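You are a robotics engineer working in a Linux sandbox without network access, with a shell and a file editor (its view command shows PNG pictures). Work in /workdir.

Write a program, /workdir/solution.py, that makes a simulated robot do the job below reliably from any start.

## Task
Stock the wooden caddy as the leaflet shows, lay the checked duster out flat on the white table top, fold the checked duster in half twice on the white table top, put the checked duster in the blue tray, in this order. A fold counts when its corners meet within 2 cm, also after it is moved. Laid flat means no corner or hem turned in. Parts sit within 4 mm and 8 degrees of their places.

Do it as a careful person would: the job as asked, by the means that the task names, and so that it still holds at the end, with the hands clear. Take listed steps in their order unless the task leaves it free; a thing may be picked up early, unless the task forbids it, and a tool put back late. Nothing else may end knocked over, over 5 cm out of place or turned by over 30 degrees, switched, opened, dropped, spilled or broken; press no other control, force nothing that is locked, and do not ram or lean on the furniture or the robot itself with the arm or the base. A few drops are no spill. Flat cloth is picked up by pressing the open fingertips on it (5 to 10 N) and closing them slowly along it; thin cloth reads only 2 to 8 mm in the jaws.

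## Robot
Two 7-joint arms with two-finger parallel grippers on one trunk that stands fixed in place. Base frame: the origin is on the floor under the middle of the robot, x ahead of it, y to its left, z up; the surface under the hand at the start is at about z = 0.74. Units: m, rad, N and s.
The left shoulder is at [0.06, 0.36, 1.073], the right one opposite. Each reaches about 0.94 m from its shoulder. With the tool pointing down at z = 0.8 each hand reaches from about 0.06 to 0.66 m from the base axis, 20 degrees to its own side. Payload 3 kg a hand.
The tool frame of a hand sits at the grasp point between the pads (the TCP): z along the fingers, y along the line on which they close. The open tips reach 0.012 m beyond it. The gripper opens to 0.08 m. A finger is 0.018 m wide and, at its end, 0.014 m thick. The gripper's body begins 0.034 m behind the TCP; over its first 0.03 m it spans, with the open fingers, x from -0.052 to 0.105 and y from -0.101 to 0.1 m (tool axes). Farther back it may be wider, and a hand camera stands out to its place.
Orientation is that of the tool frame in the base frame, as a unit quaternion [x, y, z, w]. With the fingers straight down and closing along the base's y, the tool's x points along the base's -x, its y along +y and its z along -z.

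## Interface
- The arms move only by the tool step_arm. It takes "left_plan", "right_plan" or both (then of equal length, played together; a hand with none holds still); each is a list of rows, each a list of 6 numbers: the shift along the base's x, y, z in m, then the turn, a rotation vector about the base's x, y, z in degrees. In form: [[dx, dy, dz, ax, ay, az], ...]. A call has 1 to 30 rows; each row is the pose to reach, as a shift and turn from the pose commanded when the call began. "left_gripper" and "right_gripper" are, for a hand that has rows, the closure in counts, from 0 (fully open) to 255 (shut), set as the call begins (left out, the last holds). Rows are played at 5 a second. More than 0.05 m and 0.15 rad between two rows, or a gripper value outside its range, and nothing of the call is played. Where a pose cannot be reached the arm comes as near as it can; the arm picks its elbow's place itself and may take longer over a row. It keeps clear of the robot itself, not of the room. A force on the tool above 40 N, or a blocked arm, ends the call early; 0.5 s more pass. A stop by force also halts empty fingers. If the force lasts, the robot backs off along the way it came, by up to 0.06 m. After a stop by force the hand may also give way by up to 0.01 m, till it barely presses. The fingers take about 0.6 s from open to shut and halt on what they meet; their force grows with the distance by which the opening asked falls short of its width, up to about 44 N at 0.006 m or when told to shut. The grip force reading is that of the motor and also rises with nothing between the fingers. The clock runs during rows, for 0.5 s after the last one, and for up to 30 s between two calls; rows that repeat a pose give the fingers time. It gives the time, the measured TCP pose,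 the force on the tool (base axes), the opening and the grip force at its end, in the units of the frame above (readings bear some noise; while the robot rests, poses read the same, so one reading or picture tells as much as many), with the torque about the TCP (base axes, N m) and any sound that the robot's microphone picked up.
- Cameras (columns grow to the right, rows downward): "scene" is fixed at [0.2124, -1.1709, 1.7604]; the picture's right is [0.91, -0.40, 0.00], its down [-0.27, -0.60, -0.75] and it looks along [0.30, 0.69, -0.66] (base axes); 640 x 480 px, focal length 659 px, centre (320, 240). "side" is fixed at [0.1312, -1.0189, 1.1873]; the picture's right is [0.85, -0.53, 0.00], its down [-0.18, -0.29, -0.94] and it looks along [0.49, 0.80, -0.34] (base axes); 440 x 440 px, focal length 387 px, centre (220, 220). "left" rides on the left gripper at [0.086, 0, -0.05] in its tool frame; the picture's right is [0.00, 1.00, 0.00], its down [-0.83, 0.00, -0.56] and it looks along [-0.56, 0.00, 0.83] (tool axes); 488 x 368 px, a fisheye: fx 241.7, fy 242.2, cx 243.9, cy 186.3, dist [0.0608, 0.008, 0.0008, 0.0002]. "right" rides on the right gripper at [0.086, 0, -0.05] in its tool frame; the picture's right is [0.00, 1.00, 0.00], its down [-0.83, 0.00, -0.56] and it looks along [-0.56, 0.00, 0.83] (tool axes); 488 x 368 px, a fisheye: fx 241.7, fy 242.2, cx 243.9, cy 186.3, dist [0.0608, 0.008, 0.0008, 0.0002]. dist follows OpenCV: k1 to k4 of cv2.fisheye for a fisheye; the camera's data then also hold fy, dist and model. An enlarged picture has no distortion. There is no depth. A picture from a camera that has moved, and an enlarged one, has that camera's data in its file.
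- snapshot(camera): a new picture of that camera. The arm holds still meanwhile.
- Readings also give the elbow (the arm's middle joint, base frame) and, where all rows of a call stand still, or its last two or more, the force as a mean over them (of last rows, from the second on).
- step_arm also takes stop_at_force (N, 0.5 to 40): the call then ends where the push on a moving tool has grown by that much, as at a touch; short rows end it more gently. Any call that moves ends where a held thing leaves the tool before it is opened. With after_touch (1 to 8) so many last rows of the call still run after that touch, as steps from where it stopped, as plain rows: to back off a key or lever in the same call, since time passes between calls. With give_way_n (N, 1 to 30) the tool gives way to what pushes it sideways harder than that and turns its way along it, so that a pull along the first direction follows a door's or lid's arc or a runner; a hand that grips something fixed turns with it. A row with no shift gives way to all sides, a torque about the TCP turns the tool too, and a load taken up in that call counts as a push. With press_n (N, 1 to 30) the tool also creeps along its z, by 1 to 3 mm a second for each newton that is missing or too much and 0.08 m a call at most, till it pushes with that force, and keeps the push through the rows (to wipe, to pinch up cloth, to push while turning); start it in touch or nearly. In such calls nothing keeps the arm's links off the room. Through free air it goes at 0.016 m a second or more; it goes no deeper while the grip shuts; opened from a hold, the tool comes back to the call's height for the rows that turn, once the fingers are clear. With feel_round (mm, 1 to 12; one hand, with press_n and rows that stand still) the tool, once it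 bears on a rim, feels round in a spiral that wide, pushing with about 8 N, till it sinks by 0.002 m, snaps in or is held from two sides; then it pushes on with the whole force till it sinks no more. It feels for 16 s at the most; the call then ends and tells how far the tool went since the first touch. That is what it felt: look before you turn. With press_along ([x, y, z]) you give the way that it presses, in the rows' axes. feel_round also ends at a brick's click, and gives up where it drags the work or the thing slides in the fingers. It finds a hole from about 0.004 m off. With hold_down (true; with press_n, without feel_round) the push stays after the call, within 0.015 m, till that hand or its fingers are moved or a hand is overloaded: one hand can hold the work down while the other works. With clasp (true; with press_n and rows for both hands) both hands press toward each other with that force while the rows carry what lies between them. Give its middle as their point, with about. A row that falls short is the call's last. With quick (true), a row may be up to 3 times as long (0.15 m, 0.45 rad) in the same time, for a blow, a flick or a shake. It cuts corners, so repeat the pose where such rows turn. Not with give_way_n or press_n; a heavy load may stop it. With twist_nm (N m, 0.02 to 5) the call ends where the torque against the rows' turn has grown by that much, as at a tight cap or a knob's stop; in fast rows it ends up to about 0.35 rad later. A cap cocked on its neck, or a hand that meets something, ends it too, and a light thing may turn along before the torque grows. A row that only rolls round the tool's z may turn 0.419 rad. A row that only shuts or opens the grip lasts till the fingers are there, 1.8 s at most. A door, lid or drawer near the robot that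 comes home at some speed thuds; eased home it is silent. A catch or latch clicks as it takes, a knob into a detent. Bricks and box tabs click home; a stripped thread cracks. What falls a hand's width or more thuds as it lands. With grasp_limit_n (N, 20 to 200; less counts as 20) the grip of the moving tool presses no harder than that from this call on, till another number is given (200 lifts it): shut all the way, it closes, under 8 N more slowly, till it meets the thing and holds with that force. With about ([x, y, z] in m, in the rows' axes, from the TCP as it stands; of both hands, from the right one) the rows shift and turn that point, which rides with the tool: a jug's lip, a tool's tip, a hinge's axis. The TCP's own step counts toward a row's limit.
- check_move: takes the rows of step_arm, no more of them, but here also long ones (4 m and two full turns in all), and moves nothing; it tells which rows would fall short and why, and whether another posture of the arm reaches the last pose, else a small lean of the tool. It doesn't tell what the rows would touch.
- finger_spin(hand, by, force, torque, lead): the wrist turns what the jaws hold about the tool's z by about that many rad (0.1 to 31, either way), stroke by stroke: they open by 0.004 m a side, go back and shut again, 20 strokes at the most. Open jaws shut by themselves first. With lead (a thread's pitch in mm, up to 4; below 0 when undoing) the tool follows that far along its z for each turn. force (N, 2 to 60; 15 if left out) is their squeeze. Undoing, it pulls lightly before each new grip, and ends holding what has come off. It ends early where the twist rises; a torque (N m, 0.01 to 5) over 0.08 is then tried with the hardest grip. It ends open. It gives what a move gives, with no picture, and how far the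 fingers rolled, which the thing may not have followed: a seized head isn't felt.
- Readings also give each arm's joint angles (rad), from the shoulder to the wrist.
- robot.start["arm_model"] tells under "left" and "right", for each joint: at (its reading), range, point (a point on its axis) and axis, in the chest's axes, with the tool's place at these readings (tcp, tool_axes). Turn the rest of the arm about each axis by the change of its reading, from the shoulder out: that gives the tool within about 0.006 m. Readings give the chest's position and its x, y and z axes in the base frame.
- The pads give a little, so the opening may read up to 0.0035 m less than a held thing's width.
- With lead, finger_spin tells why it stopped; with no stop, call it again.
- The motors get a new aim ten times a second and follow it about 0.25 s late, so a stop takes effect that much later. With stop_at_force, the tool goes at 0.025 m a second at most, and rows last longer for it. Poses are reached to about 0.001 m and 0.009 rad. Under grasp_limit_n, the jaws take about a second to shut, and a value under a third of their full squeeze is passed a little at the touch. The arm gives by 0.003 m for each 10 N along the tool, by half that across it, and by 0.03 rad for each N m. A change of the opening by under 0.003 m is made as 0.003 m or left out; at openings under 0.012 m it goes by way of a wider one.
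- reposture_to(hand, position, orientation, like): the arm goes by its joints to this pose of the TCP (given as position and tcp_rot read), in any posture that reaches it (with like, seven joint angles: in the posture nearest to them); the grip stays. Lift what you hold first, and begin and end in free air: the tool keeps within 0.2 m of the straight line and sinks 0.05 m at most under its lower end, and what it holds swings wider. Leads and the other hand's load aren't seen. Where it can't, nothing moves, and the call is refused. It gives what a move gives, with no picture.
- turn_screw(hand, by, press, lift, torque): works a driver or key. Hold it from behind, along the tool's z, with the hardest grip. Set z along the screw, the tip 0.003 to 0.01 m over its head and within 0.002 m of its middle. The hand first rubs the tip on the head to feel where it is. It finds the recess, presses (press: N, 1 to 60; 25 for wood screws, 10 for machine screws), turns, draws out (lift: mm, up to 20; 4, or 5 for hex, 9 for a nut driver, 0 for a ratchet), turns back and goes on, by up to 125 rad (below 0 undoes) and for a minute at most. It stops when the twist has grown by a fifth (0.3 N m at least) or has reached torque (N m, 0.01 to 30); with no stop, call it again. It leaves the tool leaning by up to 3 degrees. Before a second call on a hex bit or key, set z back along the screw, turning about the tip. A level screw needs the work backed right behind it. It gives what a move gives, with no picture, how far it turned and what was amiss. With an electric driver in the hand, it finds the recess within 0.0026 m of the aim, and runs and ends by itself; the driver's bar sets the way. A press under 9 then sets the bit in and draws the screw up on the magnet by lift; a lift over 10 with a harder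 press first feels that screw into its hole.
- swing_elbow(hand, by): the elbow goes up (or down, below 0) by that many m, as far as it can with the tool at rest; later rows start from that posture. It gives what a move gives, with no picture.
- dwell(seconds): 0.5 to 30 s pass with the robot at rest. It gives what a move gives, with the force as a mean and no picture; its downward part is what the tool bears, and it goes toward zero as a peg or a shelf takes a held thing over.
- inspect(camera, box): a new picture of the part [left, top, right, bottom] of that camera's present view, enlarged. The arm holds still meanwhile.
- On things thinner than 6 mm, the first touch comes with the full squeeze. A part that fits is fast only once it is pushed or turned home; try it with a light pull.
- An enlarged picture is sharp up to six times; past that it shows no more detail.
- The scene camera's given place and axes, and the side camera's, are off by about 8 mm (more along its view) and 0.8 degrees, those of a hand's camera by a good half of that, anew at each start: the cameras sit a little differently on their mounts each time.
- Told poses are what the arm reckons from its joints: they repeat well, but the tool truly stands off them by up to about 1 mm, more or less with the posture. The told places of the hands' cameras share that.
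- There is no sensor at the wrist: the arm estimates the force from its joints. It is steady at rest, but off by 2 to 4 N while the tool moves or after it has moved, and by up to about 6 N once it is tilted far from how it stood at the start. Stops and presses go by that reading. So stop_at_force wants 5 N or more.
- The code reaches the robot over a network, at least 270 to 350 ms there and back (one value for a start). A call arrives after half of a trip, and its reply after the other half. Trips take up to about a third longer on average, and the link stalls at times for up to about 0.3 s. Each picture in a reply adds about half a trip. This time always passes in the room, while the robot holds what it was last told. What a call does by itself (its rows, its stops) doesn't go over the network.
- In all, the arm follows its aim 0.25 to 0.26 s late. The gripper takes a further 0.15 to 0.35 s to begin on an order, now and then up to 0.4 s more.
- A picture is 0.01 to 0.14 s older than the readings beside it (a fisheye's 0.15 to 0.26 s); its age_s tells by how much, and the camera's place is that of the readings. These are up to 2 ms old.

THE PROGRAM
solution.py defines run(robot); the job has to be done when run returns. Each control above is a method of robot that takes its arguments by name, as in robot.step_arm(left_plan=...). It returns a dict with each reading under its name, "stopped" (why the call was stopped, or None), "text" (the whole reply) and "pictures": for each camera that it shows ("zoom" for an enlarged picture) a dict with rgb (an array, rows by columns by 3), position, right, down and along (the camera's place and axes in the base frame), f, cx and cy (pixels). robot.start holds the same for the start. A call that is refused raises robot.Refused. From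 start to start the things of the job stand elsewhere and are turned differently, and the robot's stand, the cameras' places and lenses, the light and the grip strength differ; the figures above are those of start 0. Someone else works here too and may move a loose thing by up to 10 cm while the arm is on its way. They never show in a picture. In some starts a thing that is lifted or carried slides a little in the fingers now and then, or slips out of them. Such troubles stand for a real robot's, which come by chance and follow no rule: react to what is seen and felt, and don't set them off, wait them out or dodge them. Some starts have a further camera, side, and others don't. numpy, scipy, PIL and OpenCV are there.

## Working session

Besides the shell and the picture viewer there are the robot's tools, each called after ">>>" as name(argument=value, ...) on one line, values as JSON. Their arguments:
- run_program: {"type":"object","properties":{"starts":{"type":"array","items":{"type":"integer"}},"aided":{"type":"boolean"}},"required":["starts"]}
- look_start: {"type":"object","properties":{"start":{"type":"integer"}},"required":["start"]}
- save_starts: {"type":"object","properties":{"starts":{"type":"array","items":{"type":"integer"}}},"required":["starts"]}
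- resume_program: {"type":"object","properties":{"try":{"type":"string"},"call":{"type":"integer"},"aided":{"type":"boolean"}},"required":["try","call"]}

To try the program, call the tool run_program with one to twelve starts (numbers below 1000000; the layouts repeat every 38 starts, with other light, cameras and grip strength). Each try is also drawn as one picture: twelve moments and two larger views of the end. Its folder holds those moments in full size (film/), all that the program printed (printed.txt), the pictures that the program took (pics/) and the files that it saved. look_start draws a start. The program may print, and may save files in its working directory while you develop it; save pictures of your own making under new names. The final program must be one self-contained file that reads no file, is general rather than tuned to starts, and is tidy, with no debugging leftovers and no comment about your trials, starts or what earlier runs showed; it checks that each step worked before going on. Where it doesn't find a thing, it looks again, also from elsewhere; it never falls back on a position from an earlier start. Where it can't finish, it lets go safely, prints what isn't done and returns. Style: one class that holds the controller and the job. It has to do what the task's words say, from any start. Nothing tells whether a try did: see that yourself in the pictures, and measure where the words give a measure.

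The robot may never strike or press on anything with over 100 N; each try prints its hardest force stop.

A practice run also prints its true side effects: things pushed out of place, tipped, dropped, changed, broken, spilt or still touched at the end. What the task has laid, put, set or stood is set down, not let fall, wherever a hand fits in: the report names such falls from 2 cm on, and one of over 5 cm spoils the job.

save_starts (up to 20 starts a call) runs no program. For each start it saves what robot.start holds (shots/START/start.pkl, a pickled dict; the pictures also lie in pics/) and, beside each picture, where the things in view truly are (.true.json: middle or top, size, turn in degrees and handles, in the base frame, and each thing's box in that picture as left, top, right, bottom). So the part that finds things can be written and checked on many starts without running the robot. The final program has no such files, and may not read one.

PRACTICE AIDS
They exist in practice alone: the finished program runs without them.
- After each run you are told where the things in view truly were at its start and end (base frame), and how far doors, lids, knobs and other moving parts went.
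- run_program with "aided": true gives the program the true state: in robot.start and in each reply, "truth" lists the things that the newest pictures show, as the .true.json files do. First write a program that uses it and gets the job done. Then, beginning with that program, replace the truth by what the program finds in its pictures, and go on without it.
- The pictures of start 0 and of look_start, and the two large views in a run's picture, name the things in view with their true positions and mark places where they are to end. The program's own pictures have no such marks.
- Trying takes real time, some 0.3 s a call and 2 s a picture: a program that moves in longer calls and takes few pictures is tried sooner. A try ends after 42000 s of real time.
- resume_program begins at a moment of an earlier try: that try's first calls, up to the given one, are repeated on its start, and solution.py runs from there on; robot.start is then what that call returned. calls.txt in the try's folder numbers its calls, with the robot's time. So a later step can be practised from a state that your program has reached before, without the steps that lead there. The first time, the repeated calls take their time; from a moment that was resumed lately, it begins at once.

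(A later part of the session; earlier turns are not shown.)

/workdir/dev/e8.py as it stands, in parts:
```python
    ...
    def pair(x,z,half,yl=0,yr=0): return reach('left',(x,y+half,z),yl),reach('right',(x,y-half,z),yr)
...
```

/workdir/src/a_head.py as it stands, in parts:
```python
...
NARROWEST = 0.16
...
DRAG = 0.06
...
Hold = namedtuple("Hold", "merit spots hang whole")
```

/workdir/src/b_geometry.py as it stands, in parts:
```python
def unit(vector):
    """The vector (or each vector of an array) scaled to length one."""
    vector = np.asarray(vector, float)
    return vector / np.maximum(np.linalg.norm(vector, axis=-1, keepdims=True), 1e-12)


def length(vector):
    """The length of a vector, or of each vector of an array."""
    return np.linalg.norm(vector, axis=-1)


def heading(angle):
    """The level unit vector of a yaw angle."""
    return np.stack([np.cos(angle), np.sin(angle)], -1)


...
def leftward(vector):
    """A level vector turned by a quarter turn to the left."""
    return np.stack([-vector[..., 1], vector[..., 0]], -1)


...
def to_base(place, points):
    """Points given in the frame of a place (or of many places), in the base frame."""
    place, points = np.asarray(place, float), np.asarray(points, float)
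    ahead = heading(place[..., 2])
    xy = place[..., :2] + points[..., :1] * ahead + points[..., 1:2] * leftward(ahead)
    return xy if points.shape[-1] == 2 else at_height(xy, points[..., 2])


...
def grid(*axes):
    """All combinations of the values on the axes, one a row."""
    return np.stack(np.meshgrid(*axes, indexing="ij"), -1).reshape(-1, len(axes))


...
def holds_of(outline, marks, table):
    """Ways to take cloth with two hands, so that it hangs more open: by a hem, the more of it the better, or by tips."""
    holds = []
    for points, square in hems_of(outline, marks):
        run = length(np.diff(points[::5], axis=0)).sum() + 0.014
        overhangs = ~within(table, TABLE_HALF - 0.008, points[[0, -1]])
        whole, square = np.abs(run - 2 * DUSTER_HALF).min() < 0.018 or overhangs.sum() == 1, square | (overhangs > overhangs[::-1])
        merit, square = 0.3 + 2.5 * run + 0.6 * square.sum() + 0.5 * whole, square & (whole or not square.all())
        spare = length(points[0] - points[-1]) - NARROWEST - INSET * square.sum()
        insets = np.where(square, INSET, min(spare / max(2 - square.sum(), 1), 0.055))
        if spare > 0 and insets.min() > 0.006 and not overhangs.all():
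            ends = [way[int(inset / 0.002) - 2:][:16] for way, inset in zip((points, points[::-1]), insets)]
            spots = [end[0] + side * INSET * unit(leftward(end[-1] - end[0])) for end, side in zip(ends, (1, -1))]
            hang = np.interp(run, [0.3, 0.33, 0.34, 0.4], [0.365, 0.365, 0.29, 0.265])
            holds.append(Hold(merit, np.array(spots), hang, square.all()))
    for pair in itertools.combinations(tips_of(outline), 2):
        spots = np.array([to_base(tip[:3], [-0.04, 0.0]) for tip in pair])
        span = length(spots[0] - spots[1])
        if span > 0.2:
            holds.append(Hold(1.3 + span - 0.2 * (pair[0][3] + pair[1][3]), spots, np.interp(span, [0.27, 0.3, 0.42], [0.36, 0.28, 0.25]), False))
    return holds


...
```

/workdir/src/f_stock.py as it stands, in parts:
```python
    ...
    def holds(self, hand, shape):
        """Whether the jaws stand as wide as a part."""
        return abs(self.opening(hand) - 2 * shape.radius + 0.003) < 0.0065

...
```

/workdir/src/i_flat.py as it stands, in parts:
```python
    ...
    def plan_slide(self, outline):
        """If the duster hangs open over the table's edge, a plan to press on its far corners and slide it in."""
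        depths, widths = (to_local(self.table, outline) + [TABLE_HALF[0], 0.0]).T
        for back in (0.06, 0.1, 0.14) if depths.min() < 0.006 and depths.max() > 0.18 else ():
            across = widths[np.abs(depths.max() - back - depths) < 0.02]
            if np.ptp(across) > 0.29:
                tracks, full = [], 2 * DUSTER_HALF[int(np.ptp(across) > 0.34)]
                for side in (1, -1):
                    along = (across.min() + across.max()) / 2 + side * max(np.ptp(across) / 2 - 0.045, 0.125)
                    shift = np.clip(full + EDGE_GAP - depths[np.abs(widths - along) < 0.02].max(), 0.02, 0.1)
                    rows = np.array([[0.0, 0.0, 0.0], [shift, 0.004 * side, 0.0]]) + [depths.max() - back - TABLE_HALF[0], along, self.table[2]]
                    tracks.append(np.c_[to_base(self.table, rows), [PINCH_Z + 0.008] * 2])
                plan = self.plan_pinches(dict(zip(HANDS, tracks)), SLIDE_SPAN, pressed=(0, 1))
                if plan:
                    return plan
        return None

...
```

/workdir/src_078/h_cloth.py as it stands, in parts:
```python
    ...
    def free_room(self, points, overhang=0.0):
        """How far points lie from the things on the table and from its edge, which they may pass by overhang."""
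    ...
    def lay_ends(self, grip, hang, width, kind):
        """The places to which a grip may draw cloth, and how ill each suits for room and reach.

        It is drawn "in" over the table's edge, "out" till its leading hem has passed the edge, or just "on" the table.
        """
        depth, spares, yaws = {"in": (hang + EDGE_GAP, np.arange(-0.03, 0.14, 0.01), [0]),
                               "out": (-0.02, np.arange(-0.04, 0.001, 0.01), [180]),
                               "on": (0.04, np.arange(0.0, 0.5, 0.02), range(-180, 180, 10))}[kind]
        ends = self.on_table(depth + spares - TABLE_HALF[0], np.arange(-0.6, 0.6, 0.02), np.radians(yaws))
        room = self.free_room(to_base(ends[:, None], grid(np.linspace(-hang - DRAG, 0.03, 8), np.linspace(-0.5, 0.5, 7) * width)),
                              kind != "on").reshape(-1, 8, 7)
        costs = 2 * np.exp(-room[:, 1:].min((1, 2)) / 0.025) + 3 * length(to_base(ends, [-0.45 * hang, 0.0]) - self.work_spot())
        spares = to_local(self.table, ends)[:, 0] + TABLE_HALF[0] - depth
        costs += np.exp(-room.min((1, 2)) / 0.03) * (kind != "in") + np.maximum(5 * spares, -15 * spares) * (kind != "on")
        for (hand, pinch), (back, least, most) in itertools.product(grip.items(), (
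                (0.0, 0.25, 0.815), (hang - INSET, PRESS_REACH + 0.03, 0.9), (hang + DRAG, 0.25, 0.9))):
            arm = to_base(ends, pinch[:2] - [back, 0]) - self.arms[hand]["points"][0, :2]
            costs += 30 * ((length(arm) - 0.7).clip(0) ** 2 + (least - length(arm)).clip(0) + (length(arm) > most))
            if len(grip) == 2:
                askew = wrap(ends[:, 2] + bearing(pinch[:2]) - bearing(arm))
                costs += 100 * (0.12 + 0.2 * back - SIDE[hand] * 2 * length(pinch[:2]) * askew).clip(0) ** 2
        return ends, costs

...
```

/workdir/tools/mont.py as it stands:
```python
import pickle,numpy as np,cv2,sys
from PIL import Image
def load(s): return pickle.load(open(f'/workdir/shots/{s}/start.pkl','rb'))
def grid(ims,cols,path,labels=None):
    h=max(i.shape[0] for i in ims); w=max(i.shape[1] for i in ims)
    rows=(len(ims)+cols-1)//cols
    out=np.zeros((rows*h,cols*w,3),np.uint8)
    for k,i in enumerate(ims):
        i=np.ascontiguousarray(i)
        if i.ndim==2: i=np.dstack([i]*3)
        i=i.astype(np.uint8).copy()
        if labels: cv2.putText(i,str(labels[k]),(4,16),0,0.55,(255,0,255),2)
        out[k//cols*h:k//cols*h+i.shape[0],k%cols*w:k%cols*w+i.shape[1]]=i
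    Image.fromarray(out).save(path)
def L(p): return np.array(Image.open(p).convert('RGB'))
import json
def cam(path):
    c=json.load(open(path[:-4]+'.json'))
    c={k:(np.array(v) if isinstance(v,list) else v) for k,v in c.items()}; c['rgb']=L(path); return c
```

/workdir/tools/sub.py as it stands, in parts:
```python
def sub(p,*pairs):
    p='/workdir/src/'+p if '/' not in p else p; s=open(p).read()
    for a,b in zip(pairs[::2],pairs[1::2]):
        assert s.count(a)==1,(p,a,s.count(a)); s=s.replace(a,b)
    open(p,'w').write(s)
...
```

```bash
cd /workdir && cat src/j_fold.py src/k_run.py dev/hook.py dev/f5.py
```

```text
    # ------------------------------------------------------------ folding

    @staticmethod
    def ridge_grip(left, right):
        """The hold and the grip of two hands that pinch up one ridge at two spots."""
        ahead = unit(leftward(right - left))
        return (np.array([*(left + right) / 2, bearing(ahead), PINCH_Z + 0.007]),
                {hand: np.array([0.0, SIDE[hand] * length(left - right) / 2, np.pi / 2]) for hand in HANDS})

    def fold(self, corners, half, opening, insets):
        """Lift a sheet by the line that halves its first side, and draw it up over the table's edge, folded.

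        half gives the half sides that it is to have then, insets how far inside its near and its far edge it is
        pinched. A pinch that is too thick has crumpled it, and is made anew. Gives its corners, as they are seen.
        """
        width, hang = 2 * half
        for change in (0.0, 0.006, -0.005, 0.011):
            near, far = sorted(corners.reshape(2, 2, 2).mean(1), key=heading(self.table[2]).dot)
            spots = [near + (insets[0] + change / 3) * unit(far - near), far - (insets[1] + change) * unit(far - near)]
            grips = [(*self.ridge_grip(*spots[::way]), {"in": 0.0}) for way in (1, -1)]
            _, plan, end = self.plan_lay(grips, hang, width, opening, (hang, 0.012, 0.012))
            self.span = opening
            self.note_fold("start", plan)
            self.pinch(plan, opening, 8)
            self.note_fold("pinch", plan)
            if max(map(self.opening, HANDS)) < 0.0015 + 0.055 * opening + 0.15 * abs(change):
                break
            print("  crumpled", self.line)
            self.unpinch(plan, opening, 8)
            corners = corners_of(self.see_duster(), half[::-1] * [2, 1])
        else:
            raise RuntimeError("the jaws would not shut on it")
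        self.follow(plan, 2, 6, 0.02, settle=4)
        self.note_fold("hang", plan)
        self.check_hold(plan)
        self.follow(plan, 6, -1, 0.015)
        self.note_fold("lay", plan)
        self.duster = to_base(end, [-hang / 2, 0.0])
        self.set_jaws(plan, 0.024)
        for shift in ((0, 0, 0.006), 0.05 * heading(end[2])):
            self.nudge(dict.fromkeys(plan, shift))
        self.withdraw(plan)
        self.note_fold("end", plan)
        return self.see_folded(half)

    def see_folded(self, half):
        """The corners of the folded duster. Its size must be what layers that meet give it."""
        corners = corners_of(self.see_duster(), half)
        excess = length(corners - np.roll(corners, -1, 0)) - np.tile(2 * half, 2)
        print("  excess", excess * 1000)
        if np.abs(excess - 0.003).max() > 0.013:
            raise RuntimeError("its corners do not meet")
        return corners

    # ------------------------------------------------------------ the tray

    def plan_drag(self, goal):
        """Plan to take the tray by one of its walls and draw it to a place."""
        start, self.tray = self.tray, None
        rows = np.array([[*place, TABLE_Z + TRAY_HEIGHT - 0.008]
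                         for place in (start, (*goal[:2], start[2] + wrap(2 * (goal[2] - start[2])) / 2))])
        plans = [self.plan_pinches(tracks_of({hand: np.array([*heading(way) * (TRAY_HALF - 0.002), way + np.pi / 2])},
                                             rows), 0.04, pressed=())
                 for hand in HANDS for way in np.arange(0, 4, 1 + within(start, TRAY_HALF, self.duster)) * np.pi / 2]
        self.tray = start
        return self.cheapest(plans)

    def see_tray(self):
        """Find the tray anew, from close by or, failing that, over the whole table."""
        view = self.look_at(self.tray, 0.36, slant=0.15)
        if not (view is not None and self.find_tray([view]) or self.find_tray(self.survey())):
            raise RuntimeError("the tray was not found")

    def drag_tray(self, goal):
        """Draw the tray over the table to a place, and see that it stands there."""
        for _ in range(4):
            if length(self.tray[:2] - goal[:2]) < 0.015 and abs(wrap(2 * (self.tray[2] - goal[2]))) < 0.2:
                return
            plan = self.plan_drag(goal)
            self.take_up(plan)
            self.move({hand: [way["path"][0], shifted(way["path"][1], 0.03)] for hand, way in plan.items()}, opening=0.04)
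            if not self.follow(plan, 1, 2, 0.005, stop_at_force=8):
                self.set_jaws(plan, 0.0, grasp_limit_n=200)
                self.follow(plan, 2, 3, 0.02)
                self.tray = goal
            self.let_go(plan, 0.04)
            self.see_tray()
        raise RuntimeError("the tray would not go to its place")

    def plan_stow(self, corners, tray):
        """Plan to pinch the folded duster behind its last fold and draw it in over the near rim of a tray."""
        right, left = max((corners[:2], corners[2:]), key=lambda side: side.sum(0) @ heading(self.table[2]))
        yaw = bearing(leftward(right - left))
        edge = to_base([*left, yaw], [0.0, to_local([*left, yaw], corners.mean(0))[1], yaw])
        hold, grip = self.ridge_grip(*to_base(edge, [[-0.05, way * (DUSTER_HALF[0] / 2 - 0.022)] for way in (1, -1)]))
        yaw += wrap(2 * (tray[2] - yaw)) / 2
        wall = to_base([*tray[:2], yaw], [-TRAY_HALF[0], 0.0, yaw])
        rows = [[*to_base(place, [ahead, 0.0, place[2]]), PINCH_Z + up] for place, ahead, up in (
            (hold, 0.0, 0.007), (hold, -0.018, 0.05), (hold, -0.03, 0.116), (wall, -0.04, 0.116), (wall, -0.04, 0.071),
            (wall, 0.0, 0.066), (wall, 0.04, 0.04), (wall, 0.09, 0.03), (wall, 0.19, 0.028), (wall, 0.172, 0.011))]
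        now, self.tray = self.tray, tray
        plan = self.plan_pinches(tracks_of(grip, np.array(rows)), FULL_OPEN, pressed=(0, -1))
        self.tray = now
        return plan

    def stow(self, corners, home):
        """Put the folded duster in the tray: at its home if both hands get there, else beside the duster."""
        along = to_local(self.table, corners)[:, 1].min() - TRAY_HALF[1]
        for place in [home, *self.on_table([-0.19, -0.15], along - np.array([0.03, 0.06]), [0.0, -0.2, -0.4])]:
            if side_gap(block(place, TRAY_HALF, 0), along_sides(corners)).min() > 0.02 and self.plan_stow(corners, place):
                break
        else:
            raise RuntimeError("the hands cannot reach into the tray")
        self.drag_tray(place)
        plan = self.cheapest([self.plan_stow(self.see_folded(DUSTER_HALF / 2), self.tray)])
        self.pinch(plan, FULL_OPEN, 12)
        self.follow(plan, 2, 6, 0.02, settle=2)
        self.check_hold(plan)
        self.follow(plan, 6, -2, 0.015)
        self.follow(plan, -2, -1, 0.008)
        self.duster = self.tray[:2]
        self.unpinch(plan, FULL_OPEN, 12)
        if not within(self.tray, TRAY_HALF + 0.005, self.see_folded(DUSTER_HALF / 2)).all():
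            raise RuntimeError("it does not lie in the tray")

    # ------------------------------------------------------------ the job

    def stock_caddy(self):
        """Seat all the parts, in the leaflet's order."""
        self.get_bearings()
        for step in STOCK:
            try:
                self.stock_part(step)
            except RuntimeError as trouble:
                raise RuntimeError(f"the {step.colour} {step.shape.name}: {trouble}") from trouble

    def put_duster_away(self, home):
        """Lay the duster flat, fold it twice and stow it. After a mishap it is laid flat anew."""
        for _ in range(6):
            corners = self.lay_flat()
            print("STAGE flat")
            try:
                corners = self.fold(corners, DUSTER_HALF[::-1] / [1, 2], FOLD_SPAN, (0.02, 0.02))
                corners = self.fold(corners, DUSTER_HALF / 2, FULL_OPEN, (0.015, 0.034))
                self.stow(corners, home)
                print("STAGE stowed", spread(TC(self)) if self.truth else 0)
                return
            except RuntimeError as trouble:
                print(f"Trouble with the duster: {trouble}")
                self.put_down()
        raise RuntimeError("it would not stay folded")

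    def tidy_duster(self):
        """Draw the tray aside to make room, put the duster away in it and draw it back."""
        self.duster, self.heap = self.duster if self.heap else self.work_spot(), []
        self.see_tray()
        home = self.home = self.tray
        self.drag_tray(self.on_table([-0.15], [-0.54], [0.0])[0])
        try:
            self.put_duster_away(home)
        finally:
            self.drag_tray(home)
        self.see_folded(DUSTER_HALF / 2)
        print("STAGE home", spread(TC(self)) if self.truth else 0)
import sys, time, pickle, traceback
def setup(robot):
    sys.stdout=open('log.txt','w',buffering=1); np.set_printoptions(precision=4,suppress=True,linewidth=200)
    job=Job(robot); job.t0=time.time(); job.ncall=0; job.truth={}
    order=job.order
    def logged(control,**a):
        r=order(control,**a); job.ncall+=1
        for t in r.get('truth') or []:
            o=job.truth.get(t['name']); job.truth[t['name']]=t
            if o and 'centre' in t and 'tape' not in t['name'] and length(np.subtract(o['centre'],t['centre']))>0.012 and max(o['centre'][2],t['centre'][2])<(0.8 if 'leaf' not in t['name'] else 2): print('  MOVED',t['name'],o['centre'],t['centre'],o.get('yaw'),t.get('yaw'),'tilt',t.get('tilt'))
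        if r.get('truth'): job.truths=r['truth']
        H=[h for h in HANDS if h+'_plan' in a or a.get('hand')==h]
        print('#%d %.1f/%.0f'%(job.ncall,job.readings['t'],time.time()-job.t0),control[:4],a.get('camera',''),*[f"{h[0]} n{len(a.get(h+'_plan',[]))} p{job.readings[h+'_position']} f{job.readings[h+'_contact_force']} w{job.opening(h)}" for h in H],
              'dq %.2f'%np.abs(job.joints(a['hand'])-a['like']).max() if 'like' in a else '',*[k for k in a if k in('press_n','stop_at_force','feel_round')],r.get('stopped') or '')
        return r
    job.order=logged
    def note_held(view,held,step):
        c=transform(view['tool']@held,[0,0,step.shape.height/2]); T=[t for t in getattr(job,'truths',[]) if step.shape.name in t['name'] and step.colour in t['name']]
        if T:
            t=min(T,key=lambda t:length(t['centre']-c)); d=(t['centre']-c)@(view['tool']@held)[:3,:3]
            if length(d)>0.003 or t['tilt']>3:
                print('  SLID',d*1000,t['tilt']); job.saved.setdefault('slid',[]).append((view,held,step[0],step[1][0],t))
    def note_trouble(step):
        job.order('snapshot',camera='scene')
        print('  TRUTH',[(t['centre'],t['tilt']) for t in getattr(job,'truths',[]) if step.shape.name in t['name'] and step.colour in t['name']])
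    def note_stray(views,step,spot):
        T=[t for t in getattr(job,'truths',[]) if step.shape.name in t['name'] and step.colour in t['name']]
        print('  STRAY TRUTH',[(t['centre'],t['tilt']) for t in T]); job.nstray=getattr(job,'nstray',0)+1
        dump('stray%d'%job.nstray,dict(views=views,step=STOCK.index(step),spot=spot,truth=T,state=state(job),wide=getattr(job,'wide',None)))
    spots=job.stray_spots
    def stray_spots(views,colour): job.wide=views; return spots(views,colour)
    job.stray_spots=stray_spots
    def note_duster(views,outline):
        job.ndust=getattr(job,'ndust',0)+1; d=job.truth.get('checked duster')
        if d: D=np.array(d['own_corners']); print('  DUSTER',job.ndust,D[:,:2].tolist(),'adj',np.round(length(D-np.roll(D,-1,0))*1000),d['top_z'],d['lies_open'])
        dump('dust%02d'%job.ndust,dict(views=[{k:v for k,v in w.items() if k!='whole'} for w in views],outline=outline,truth=d,state=state(job),call=job.ncall))
    def note_fold(tag,plan):
        if not job.truth: return
        if tag!='start': job.order('inspect',camera='right',box=[174,178,314,318])
        D=np.array(job.truth['checked duster']['own_corners']); l,r=[plan[h]['path'][1][:3,3] if tag=='start' else job.pose(h)[:3,3] for h in HANDS]
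        X=np.c_[to_local([*(l+r)[:2]/2,bearing(-leftward((l-r)[:2]))],D),D[:,2]-l[2]]*1000
        if tag=='start':
            job.pairs=sorted([(i,j%4) for i in range(4) for j in(i-1,i+1) if X[i,0]>0>X[j%4,0]],key=lambda p:X[p[0],1]); job.line='  FOLD s%d p%d'%(job.span*1000,job.press)
        job.line+=' | %s '%tag[0]+' '.join('%d,%d'%(length(X[j,::2])-length(X[i,::2]),X[j,1]-X[i,1]) for i,j in job.pairs)+(' w%d,%d'%tuple(round(1000*job.opening(h)) for h in HANDS) if tag=='pinch' else '')
        if tag=='end': print(job.line,'max %d'%(1000*spread(D)))
    job.note_fold=note_fold; job.span,job.press=0.07,10; job.rounds=10
    job.note_duster=note_duster; job.note_hang=job.note_action=lambda:None
    job.note_stray=note_stray; job.note_held=note_held; job.note_trouble=note_trouble
    return job
def pack(x):
    if isinstance(x,dict): return {k:(v.astype(np.float16) if k in('image','whole') else pack(v)) for k,v in x.items()}
    if isinstance(x,(list,tuple)): return [pack(v) for v in x]
    return x
def dump(name,x): pickle.dump(pack(x),open(name+'.pkl','wb'))
def state(j):
    d={k:getattr(j,k,None) for k in ('table','tray','leaflet','caddy','heap','duster','home','mount','gains','rest','arms')}
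    d['loose']=[(p.colour,p.shape.name,p.spot,p.axis) for p in j.loose]; d['seated']=[STOCK.index(p) for p in j.seated]; return d
def restore(j,d):
    SH={s.name:s for s in (SPOOL,POT,ROLL)}
    for k,v in d.items(): setattr(j,k,v)
    j.loose=[Part(c,SH[n],np.array(s),np.array(a)) for c,n,s,a in d['loose']]; j.seated=[STOCK[i] for i in d['seated']]
def resume(robot):
    import base64
    st=robot.start
    if 'left_position' not in st: st=dict(st,**robot.dwell(seconds=0.5))
    S=pickle.loads(base64.b64decode(STATES)); key=min(S,key=lambda k:np.abs(np.r_[st['left_position'],st['right_position']]-k).sum())
    Job.arm_model=lambda s,h:S[key]['arms'][h]
    class R:
        start=st
        def __getattr__(s,k): return getattr(robot,k)
    job=setup(R()); restore(job,S[key]); return job
def duster(job,cam='scene'):
    job.order('snapshot',camera=cam); d=job.truth['checked duster']; print('   duster',d['own_corners'],d['top_z'],d['lies_open']); return np.array(d['own_corners'])
def spread(C): return length(C[:,None]-C).max()
def layers(job,yaw,tag):
    job.order('snapshot',camera='scene'); d=job.truth['checked duster']; D=np.array(d['own_corners']); R=np.c_[to_local([*D.mean(0)[:2],yaw],D),D[:,2]-D[:,2].mean()]
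    print('  L',tag,np.round(R*1000).astype(int).tolist(),'adj',np.round(length(D-np.roll(D,-1,0))*1000),'max %.0f'%(1000*spread(D)),d['top_z'],d['lies_open']); return D
def watch(job,zoom=None):
    order=job.order
    def watched(control,**a):
        r=order(control,**a)
        if control=='step_arm':
            l,q=job.pose('left')[:3,3],job.pose('right')[:3,3]
            if zoom:
                for h in HANDS: order('inspect',camera=h,box=zoom)
            else: order('snapshot',camera='scene')
            d=job.truth['checked duster']; D=np.array(d['own_corners'])
            print('  W%d'%job.ncall,np.round(np.c_[to_local([*(l+q)[:2]/2,bearing(-leftward((l-q)[:2]))],D),D[:,2]-l[2]]*1000).astype(int).tolist(),d['top_z'],'z%.3f'%l[2],[job.opening(h) for h in HANDS])
        return r
    job.order=watched
def shot(job,size=0.25,cams=('scene',)):
    c=np.mean([job.pose(h)[:3,3] for h in HANDS if job.pose(h)[2,3]<1.0 or job.opening(h)<0.02] or [at_height(job.duster,0.8)],0)-[0,0,0.05]
    for cam in cams:
        if cam not in job.saved: job.saved[cam]=job.look(cam)
        v=job.saved[cam]; half=size*v['focal'][0]/length(c-v['frame'][:3,3])
        Job.order(job,'inspect',camera=cam,box=np.round(np.clip(project(v,c)+[[-half],[half]],0,v['image'].shape[1::-1])).astype(int).ravel().tolist())
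def film(job,size=0.22,cams=('scene',)):
    order=job.order
    def filmed(control,**a):
        r=order(control,**a)
        if control=='step_arm': shot(job,size,cams)
        return r
    job.order=filmed
def TC(job): return np.array(job.truth['checked duster']['own_corners'])
def ACW(job):
    D=TC(job)[:,:2]; return D if leftward(D[1]-D[0])@(D[2]-D[1])>0 else D[::-1]
def close(job,p,yaw,h=0.2,slant=0.8,r=0.1):
    v=job.look_at(np.array(p[:2]),h,slant=slant,yaw=yaw)
    if v is not None: job.enlarge(v,at_height(p[:2],TABLE_Z),r)
class Enough(BaseException): pass
def run(robot):
    job=setup(robot); note=job.note_duster; job.rounds=20; job.press=8; job.line=''
    def counted(*a):
        note(*a)
        if job.ndust>=24: job.drag_tray=lambda g:None; raise Enough
    job.note_duster=counted
    try:
        job.stock_caddy(); print('STAGE stocked',job.ncall); dump('stocked',state(job))
        job.tidy_duster()
        for h in HANDS: job.park(h)
    except Enough: pass
    except Exception: traceback.print_exc(file=sys.stdout)
    dump('state',state(job))
```

```bash
cd /workdir && cat tools/lib.py tools/hist.py tools/choose.py tools/seq.py; ls runs | awk -F_ '{print $1}' | uniq -c | tail -22; python3 tools/hist.py runs/078_*
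```

```text
import sys,glob,types,pickle,time; sys.path.insert(0,'/workdir/tools')
import numpy as np, cv2
import truth as TR
from mont import grid as montage, L
np.set_printoptions(precision=4,suppress=True,linewidth=170)
exec(''.join(open(f).read() for f in sorted(glob.glob('/workdir/src/[a-y]_*.py'))))
def job(s):
    return Job(types.SimpleNamespace(start=TR.load(s)))
def start_views(j): return [j.view_of(p,c) for c,p in j.robot.start['pictures'].items()]
def u8(im): return np.nan_to_num(im).clip(0,255).astype(np.uint8)
def topshow(im): return np.ascontiguousarray(u8(im).swapaxes(0,1)[::-1,::-1])
def unpack(x):
    if isinstance(x,dict): return {k:(v.astype(np.float32) if k in('image','whole') else unpack(v)) for k,v in x.items()}
    if isinstance(x,(list,tuple)): return [unpack(v) for v in x]
    return x
def undump(p): return unpack(pickle.load(open(p,'rb')))
class Fake:
    """kinematic stand-in for the robot"""
    class Refused(Exception): pass
    def __init__(s,n): s.start=TR.load(n); s.job=None; s.n=0
    def put(s,h,q):
        T=s.job.flange(h,q[None])[0]; return {h+'_position':T[:3,3],h+'_tcp_rot':Rotation.from_matrix(T[:3,:3]).as_quat(),h+'_joint angles':q,'stopped':None,'text':''}
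    def reposture_to(s,hand,like,**k): s.n+=1; return s.put(hand,np.array(like))
    def snapshot(s,camera): return {'pictures':{camera:s.start['pictures'][camera]}}
    def step_arm(s,**a):
        r={}
        for h in HANDS:
            if h+'_plan' in a:
                q=s.job.joints(h)[None]; T=s.job.aim[h]
                for row in a[h+'_plan']:
                    q,ok=s.job.solve(h,q,rigid(Rotation.from_rotvec(row[3:],degrees=True).as_matrix()@T[:3,:3],T[:3,3]+row[:3])[None],3)
                r.update(s.put(h,q[0]))
                if h+'_gripper' in a: r[h+'_gripper_width']=max(0.003,0.08*(1-a[h+'_gripper']/255))
        return r
def fake(n):
    r=Fake(n); r.job=Job(r); return r.job

def recal(j,S,more=()):
    for h in HANDS:
        V,c=S[h]; j.mount[h]=np.eye(4)
        for v in V: j.remount(v)
        j.fit_mount(h,V,j.track_features(V,c))
    for v in [*S['survey'],*more]: j.remount(v)

def truth_job(s):
    j=fake(s); T=TR.things(s); V=start_views(j)
    def pl(n):
        t=TR.get(T,n); return np.array([*t.get('centre',t.get('top'))[:2],np.radians(t['yaw']+90)])
    j.table=pl('white table top'); j.tray=pl('tray'); j.find_leaflet(V)
    for h in HANDS: j.park(h)
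    j.caddy=pl('wooden caddy')
    for t in T:
        for sh in (SPOOL,POT,ROLL):
            if sh.name in t['name']: j.loose.append(Part(t['name'].split()[0],sh,at_height(t['centre'],TABLE_Z)))
    j.T=T
    return j
exec(open('/workdir/dev/hook.py').read())
def pic_view(j,f):
    import json
    p=json.load(open(f[:-4]+'.json')); p['rgb']=L(f); cam=f.split('_')[-1][:-4]
    if cam in HANDS:
        told=rigid(np.transpose([p[a] for a in ('right','down','along')]),p['position']); s=j.robot.start; q=s['pictures'][cam]
        t0=rigid(np.transpose([q[a] for a in ('right','down','along')]),q['position']); T=told@np.linalg.inv(t0)@rigid(Rotation.from_quat(s[cam+'_tcp_rot']).as_matrix(),s[cam+'_position'])
        j.readings[cam+'_position']=T[:3,3]; j.readings[cam+'_tcp_rot']=Rotation.from_matrix(T[:3,:3]).as_quat()
        j.readings[cam+'_joint angles']=j.trace(cam,T[None,None],np.zeros(1))[0][0,0]; j.readings[OTHER[cam]+'_joint angles']=j.rest[OTHER[cam]]
    return j.view_of(p,cam)
def run_job(r,name='state'):
    j=fake(int(r.split('start')[-1])%38); d=pickle.load(open(r+'/%s.pkl'%name,'rb')); restore(j,d.get('state',d)); return j
import sys,re
for r in sys.argv[1:]:
    out=''; lays={}
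    for l in open(r+'/log.txt'):
        if l.startswith('  DUSTER'): out+=' | %s:%d'%(l.split()[1],100*float(l.split()[-1]))
        elif l.startswith('  taut'): out+='/%s'%l.split()[1][2:4]
        elif l.startswith('  lay'): lays[re.search(r'\[.*\]',l)[0]]=l.split()[-3][:2]
        elif l.startswith('  flat True'): out+='F'
        elif l.startswith('  act'): m=re.search(r'\[.*\]',l); out+=' '+l.split()[1]+(lays.get(m[0],'?') if m else '')
        elif l.startswith('Trouble'): out+=' !'+('reach' if 'reach' in l else 'fing' if 'fingers' in l else 'force' if 'force' in l else l.split()[-1])
        elif l.startswith('  crumpled'): out+=' cr'
        elif l.startswith('Traceback'): out+=' CRASH'
        elif l.startswith('  FOLD'): out+=' ['+l.split('| e')[-1].strip()+']'
        elif l.startswith('STAGE stowed') or l.startswith('STAGE home'): out+=' %s %.0f'%(l.split()[1],1000*float(l.split()[2]))
    print(r[5:],out)
# choose.py cols size run k... : what open_up would do in saved states
exec(open('/workdir/tools/lib.py').read())
import io,contextlib
cols,size=int(sys.argv[1]),int(sys.argv[2]); ims=[]; R=0.3
for a in sys.argv[3:]:
    if not a.isdigit(): r='/workdir/runs/'+a; continue
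    d=undump(r+'/dust%02d.pkl'%int(a)); O=d['outline']; c=(O.min(0)+O.max(0))/2; st=2*R/size
    im=topshow(sample(d['views'][-1],level_grid(c,R,st,TABLE_Z+0.003))*1.2); n=len(im)
    px=lambda p:tuple(np.int32(np.round((n-1)/2-(np.array(p)[1::-1]-c[::-1])/st)).tolist())
    j=run_job(r,'dust%02d'%int(a)); m=hem_marks(d['views'][-1],O); res=[]
    j.spread=lambda *x:res.append(x); j.trail=lambda t:None; t0=time.time(); out=io.StringIO()
    with contextlib.redirect_stdout(out): j.open_up(O,m,[])
    for P,sq in hems_of(O,m):
        if len(P)>30:
            cv2.polylines(im,[np.array([px(p) for p in P])],False,(255,200,0),2)
            for p,s in zip(P[[0,-1]],sq):
                if s: cv2.circle(im,px(p),4,(0,200,0),-1)
    tag='tr'
    if res:
        hold,plan,end=res[0]; l=[l for l in out.getvalue().split('\n') if str(end) in l][0]
        for h in HANDS: cv2.circle(im,px(plan[h]['path'][1][:2,3]),6,(0,0,255) if h=='left' else (0,200,255),2)
        cv2.arrowedLine(im,px(to_base(end,[-hold.hang,0])),px(end),(0,0,0),1)
        tag='%.1f %s c%s'%(hold.merit,l.split()[-3],l.split()[1])
    cv2.putText(im,r.split('start')[1]+'.'+a+' '+tag+' %.0fs'%(time.time()-t0),(2,14),0,0.5,(255,0,255),2); ims.append(cv2.resize(im,(size,size)))
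montage(ims,cols,'/workdir/view/a.png')
# seq.py cols size run k... : top views at one scale, with the pinches that followed
exec(open('/workdir/tools/lib.py').read())
import re,os
cols,size=int(sys.argv[1]),int(sys.argv[2]); ims=[]; R=float(os.environ.get('R',0.28))
for a in sys.argv[3:]:
    if not a.isdigit(): r='/workdir/runs/'+a; log=open(r+'/log.txt').read(); continue
    d=undump(r+'/dust%02d.pkl'%int(a)); O=d['outline']; c=(O.min(0)+O.max(0))/2; st=2*R/size
    im=topshow(sample(d['views'][-1],level_grid(c,R,st,TABLE_Z+0.003))*1.2); n=len(im)
    px=lambda p:tuple(np.int32(np.round((n-1)/2-(np.array(p)[1::-1]-c[::-1])/st)).tolist())
    if d['truth']:
        for k,p in enumerate(d['truth']['own_corners']): cv2.circle(im,px(p),3,(0,255,0) if k%2 else (0,160,255),-1)
    seg=log.split('  DUSTER %d '%int(a))[1].split('  DUSTER')[0]
    for l in [l for l in seg.split('\n') if 'press_n' in l][:1]:
        for p in re.findall(r' p(\[.*?\])',l): cv2.circle(im,px(eval(p)),6,(0,0,255),2)
    cv2.putText(im,r.split('start')[1]+'.'+a+' '+' '.join(re.findall(r'taut (\S+)',seg)+re.findall(r'  act (\S+)',seg)),(2,14),0,0.5,(255,0,255),2); ims.append(cv2.resize(im,(size,size)))
montage(ims,cols,'/workdir/view/a.png')
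      1 058
      1 059
      8 060
      1 061
      1 062
      1 063
      1 064
      1 065
      1 066
      1 067
      1 068
      1 069
      1 070
      1 071
      1 072
      1 073
     12 074
      1 075
      1 076
      1 077
     12 078
      1 079
078_start12  | 1:18 tr | 2:44 H1.6in !fing | 3:44 H1.1in/44 | 4:56 H0.9in/34 | 5:47 H1.0in/44 | 6:42 H0.9in !fing | 7:27 H0.7in/29 | 8:54 H2.2in !fing | 9:53 H1.9in/19 | 10:60 H1.4in/15 | 11:49 H1.5on !fing | 12:49 H1.0in/17 | 13:85 H2.3in !fing | 14:85 H1.9in/31 | 15:96
078_start13  | 1:15 tr | 2:47 H0.8in/40 | 3:55 H0.9in/36 | 4:89 W3.1ou/35 | 5:82 sl | 6:98 W3.0ou !fing | 7:89 W3.1ou/35 | 8:77 sl | 9:99 W3.0ou !fing | 10:87 sl | 11:92 W3.1ou !fing | 12:88 W3.1ou/34 | 13:81 sl | 14:100 W3.0ou !fing | 15:82
078_start14  | 1:20 H1.0in/32 !reach | 2:36 H1.2in/44 | 3:56 H1.3in/16 | 4:87 H2.3in !fing | 5:87 H2.2in/23 | 6:82 W3.0ou/34 | 7:81 sl | 8:100F [-1,0 0,0 max 314] | 9:50 [-1,-9 -3,8 max 260] | 10:37 !meet | 11:37 H0.9in !fing | 12:38 H0.6in !fing | 13:37 H0.9on/27 | 14:32 H1.3in/17 | 15:45
078_start15  !one CRASH CRASH
078_start16  | 1:20 tr | 2:43 H1.1on/43 | 3:52 H0.9on/34 | 4:35 H1.2on/46 | 5:54 H0.9in/34 | 6:41 H1.2on/43 | 7:53 H1.3in/17 | 8:62 H2.2in/30 | 9:85 W3.1ou/35 | 10:76 sl | 11:100 sl | 12:99F [-16,22 0,4 max 320] | 13:51 [-19,-15 13,-3 max 35] | 14:26 | 15:26
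078_start17  | 1:16 H1.0in/32 | 2:42 H0.9in/35 | 3:45 H2.1in !fing | 4:25 H0.8in/25 | 5:51 H1.6in/18 | 6:62 H1.5in/17 | 7:62 W2.6ou/25 | 8:85 sl | 9:100 W3.1ou !fing | 10:98F [1,8 -1,4 max 322] | 11:51 [3,0 15,-7 max 24] | 12:26 | 13:26 H2.0in !one | 14:27 H1.4in/16 | 15:40
078_start18  !one CRASH CRASH
078_start19  !one !one | 1:17 tr | 2:28 H1.1in/46 | 3:54 H1.3in/16 | 4:85 W2.8ou/25 | 5:85 sl | 6:100F [5,14 -9,16 max 330] | 7:51 [0,2 16,6 max 264] | 8:37 !meet | 9:37 H0.9in/31 | 10:70 H2.5in/30 | 11:90 W3.1ou/35 | 12:81 sl | 13:99F [-1,4 0,4 max 321] | 14:51 [32,-17 4,-5 max 44] | 15:28 !meet | 16:28
078_start20  !one !one !one | 1:19 tr | 2:40 H1.1in/42 | 3:55 H2.0in/24 | 4:80 W2.8ou/25 | 5:85 sl | 6:100F [-1,-2 -1,-5 max 319] | 7:51 [-15,12 -4,7 max 22] | 8:26 | 9:26 H2.0in/16 | 10:30 tr | 11:55 H1.0in/48 | 12:53 H2.1in !fing | 13:54 H2.2in/22 | 14:64 H2.2in !fing | 15:64
078_start21  !one !one !fing !fing !fing !fing !fing !fing !fing !fing !fing !one CRASH CRASH
078_start22  !fing | 1:27 tr | 2:37 H1.2in/46 | 3:43 H1.0in/33 | 4:78 W3.1ou/34 | 5:77 sl | 6:99F [-1,11 -1,11 max 327] | 7:51 [-1,-2 2,4 max 259] | 8:36 !meet | 9:36 H0.8in/29 | 10:25 tr | 11:37 H0.9in/35 | 12:44 H1.0in/37 | 13:56 W2.9ou/34 | 14:75 sl | 15:100
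078_start23  !fing !one | 1:17 H1.0on/33 | 2:47 H0.7on/28 | 3:79 W3.1ou/35 | 4:66 sl | 5:99 sl | 6:90 H1.6on !one | 7:89 H0.9on/33 | 8:56 H2.2on/31 | 9:83 W3.0ou !fing | 10:17 H0.9on/33 | 11:28 H0.9on/16 | 12:30 H1.0on/34 | 13:45 H2.4on/31 | 14:79 W2.6ou/25 | 15:81
```

```bash
cd /workdir && cat tools/sub.py && python3 - <<'E'
exec(open('tools/sub.py').read())
sub('src/b_geometry.py','''        span = length(spots[0] - spots[1])
        if span > 0.2:
            holds.append(Hold(1.3 + span - 0.2 * (pair[0][3] + pair[1][3]), spots, np.interp(span, [0.27, 0.3, 0.42], [0.36, 0.28, 0.25]), False))
''','''        span, aside = length(spots[0] - spots[1]), (outline - pair[0][:2]) @ unit(leftward(pair[1] - pair[0]))
        if span > 0.2:
            merit = 1.35 + span - 0.2 * (pair[0][3] + pair[1][3]) - 2.5 * min(aside.max(), -aside.min())
            holds.append(Hold(merit, spots, np.interp(span, [0.27, 0.3, 0.42], [0.36, 0.28, 0.25]), False))
''')
sub('src/h_cloth.py','''        room = self.free_room(to_base(ends[:, None], grid(np.linspace(-hang - DRAG, 0.03, 8), np.linspace(-0.5, 0.5, 7) * width)),
                              kind != "on").reshape(-1, 8, 7)
''','''        cloth = grid(np.linspace(-hang - DRAG - 0.1 * (kind == "out"), 0.03, 8), np.linspace(-0.5, 0.5, 7) * width)
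        room = self.free_room(to_base(ends[:, None], cloth), kind != "on").reshape(-1, 8, 7)
''')
sub('src/i_flat.py','''                if plan:
                    return plan
''','''                if plan and self.free_room(outline + shift * heading(self.table[2]), 1).min() > 0.005:
                    return plan
''')
E
python3 tools/choose.py 5 300 078_start12 4 5 078_start13 3 078_start16 3 4 5 6 078_start22 3 11 12 078_start23 3 9 14 078_start16 9 078_start20 4
```

```text
def sub(p,*pairs):
    p='/workdir/src/'+p if '/' not in p else p; s=open(p).read()
    for a,b in zip(pairs[::2],pairs[1::2]):
        assert s.count(a)==1,(p,a,s.count(a)); s=s.replace(a,b)
    open(p,'w').write(s)
def cut(f,a,b,new):
    s=open(f).read(); i=s.index(a); j=s.index(b,i) if b else len(s); open(f,'w').write(s[:i]+new+s[j:])
```

View /workdir/view/a.png

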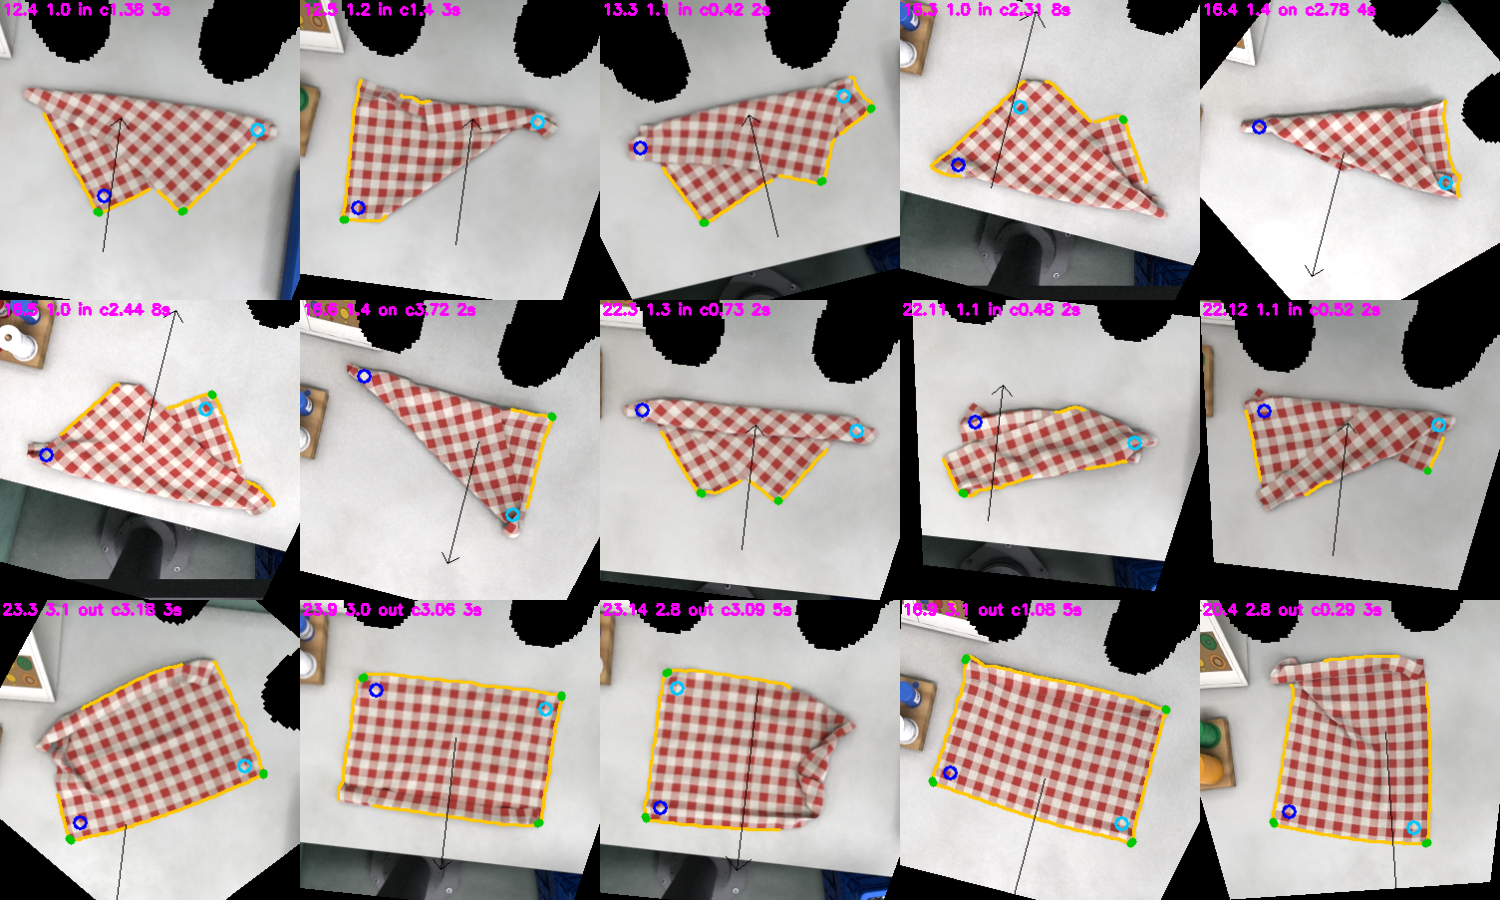

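```bash
cd /workdir && python3 - <<'E'
exec(open('tools/sub.py').read())
sub('src/b_geometry.py','''        span, aside = length(spots[0] - spots[1]), (outline - pair[0][:2]) @ unit(leftward(pair[1] - pair[0]))
        if span > 0.2:
            merit = 1.35 + span - 0.2 * (pair[0][3] + pair[1][3]) - 2.5 * min(aside.max(), -aside.min())
''','''        aside = (outline - pair[0][:2]) @ unit(leftward(pair[1] - pair[0]))
        span, overlap = length(spots[0] - spots[1]), min(aside.max(), -aside.min())
        if span > NARROWEST + overlap:
            merit = 1.35 + span - 0.2 * (pair[0][3] + pair[1][3]) - 2.5 * overlap
''')
E
python3 tools/choose.py 5 300 078_start12 4 078_start16 5 >/dev/null; tools/build.sh dev/hook.py dev/f5.py && cp -r src src_080
```

```text
(no output)
```

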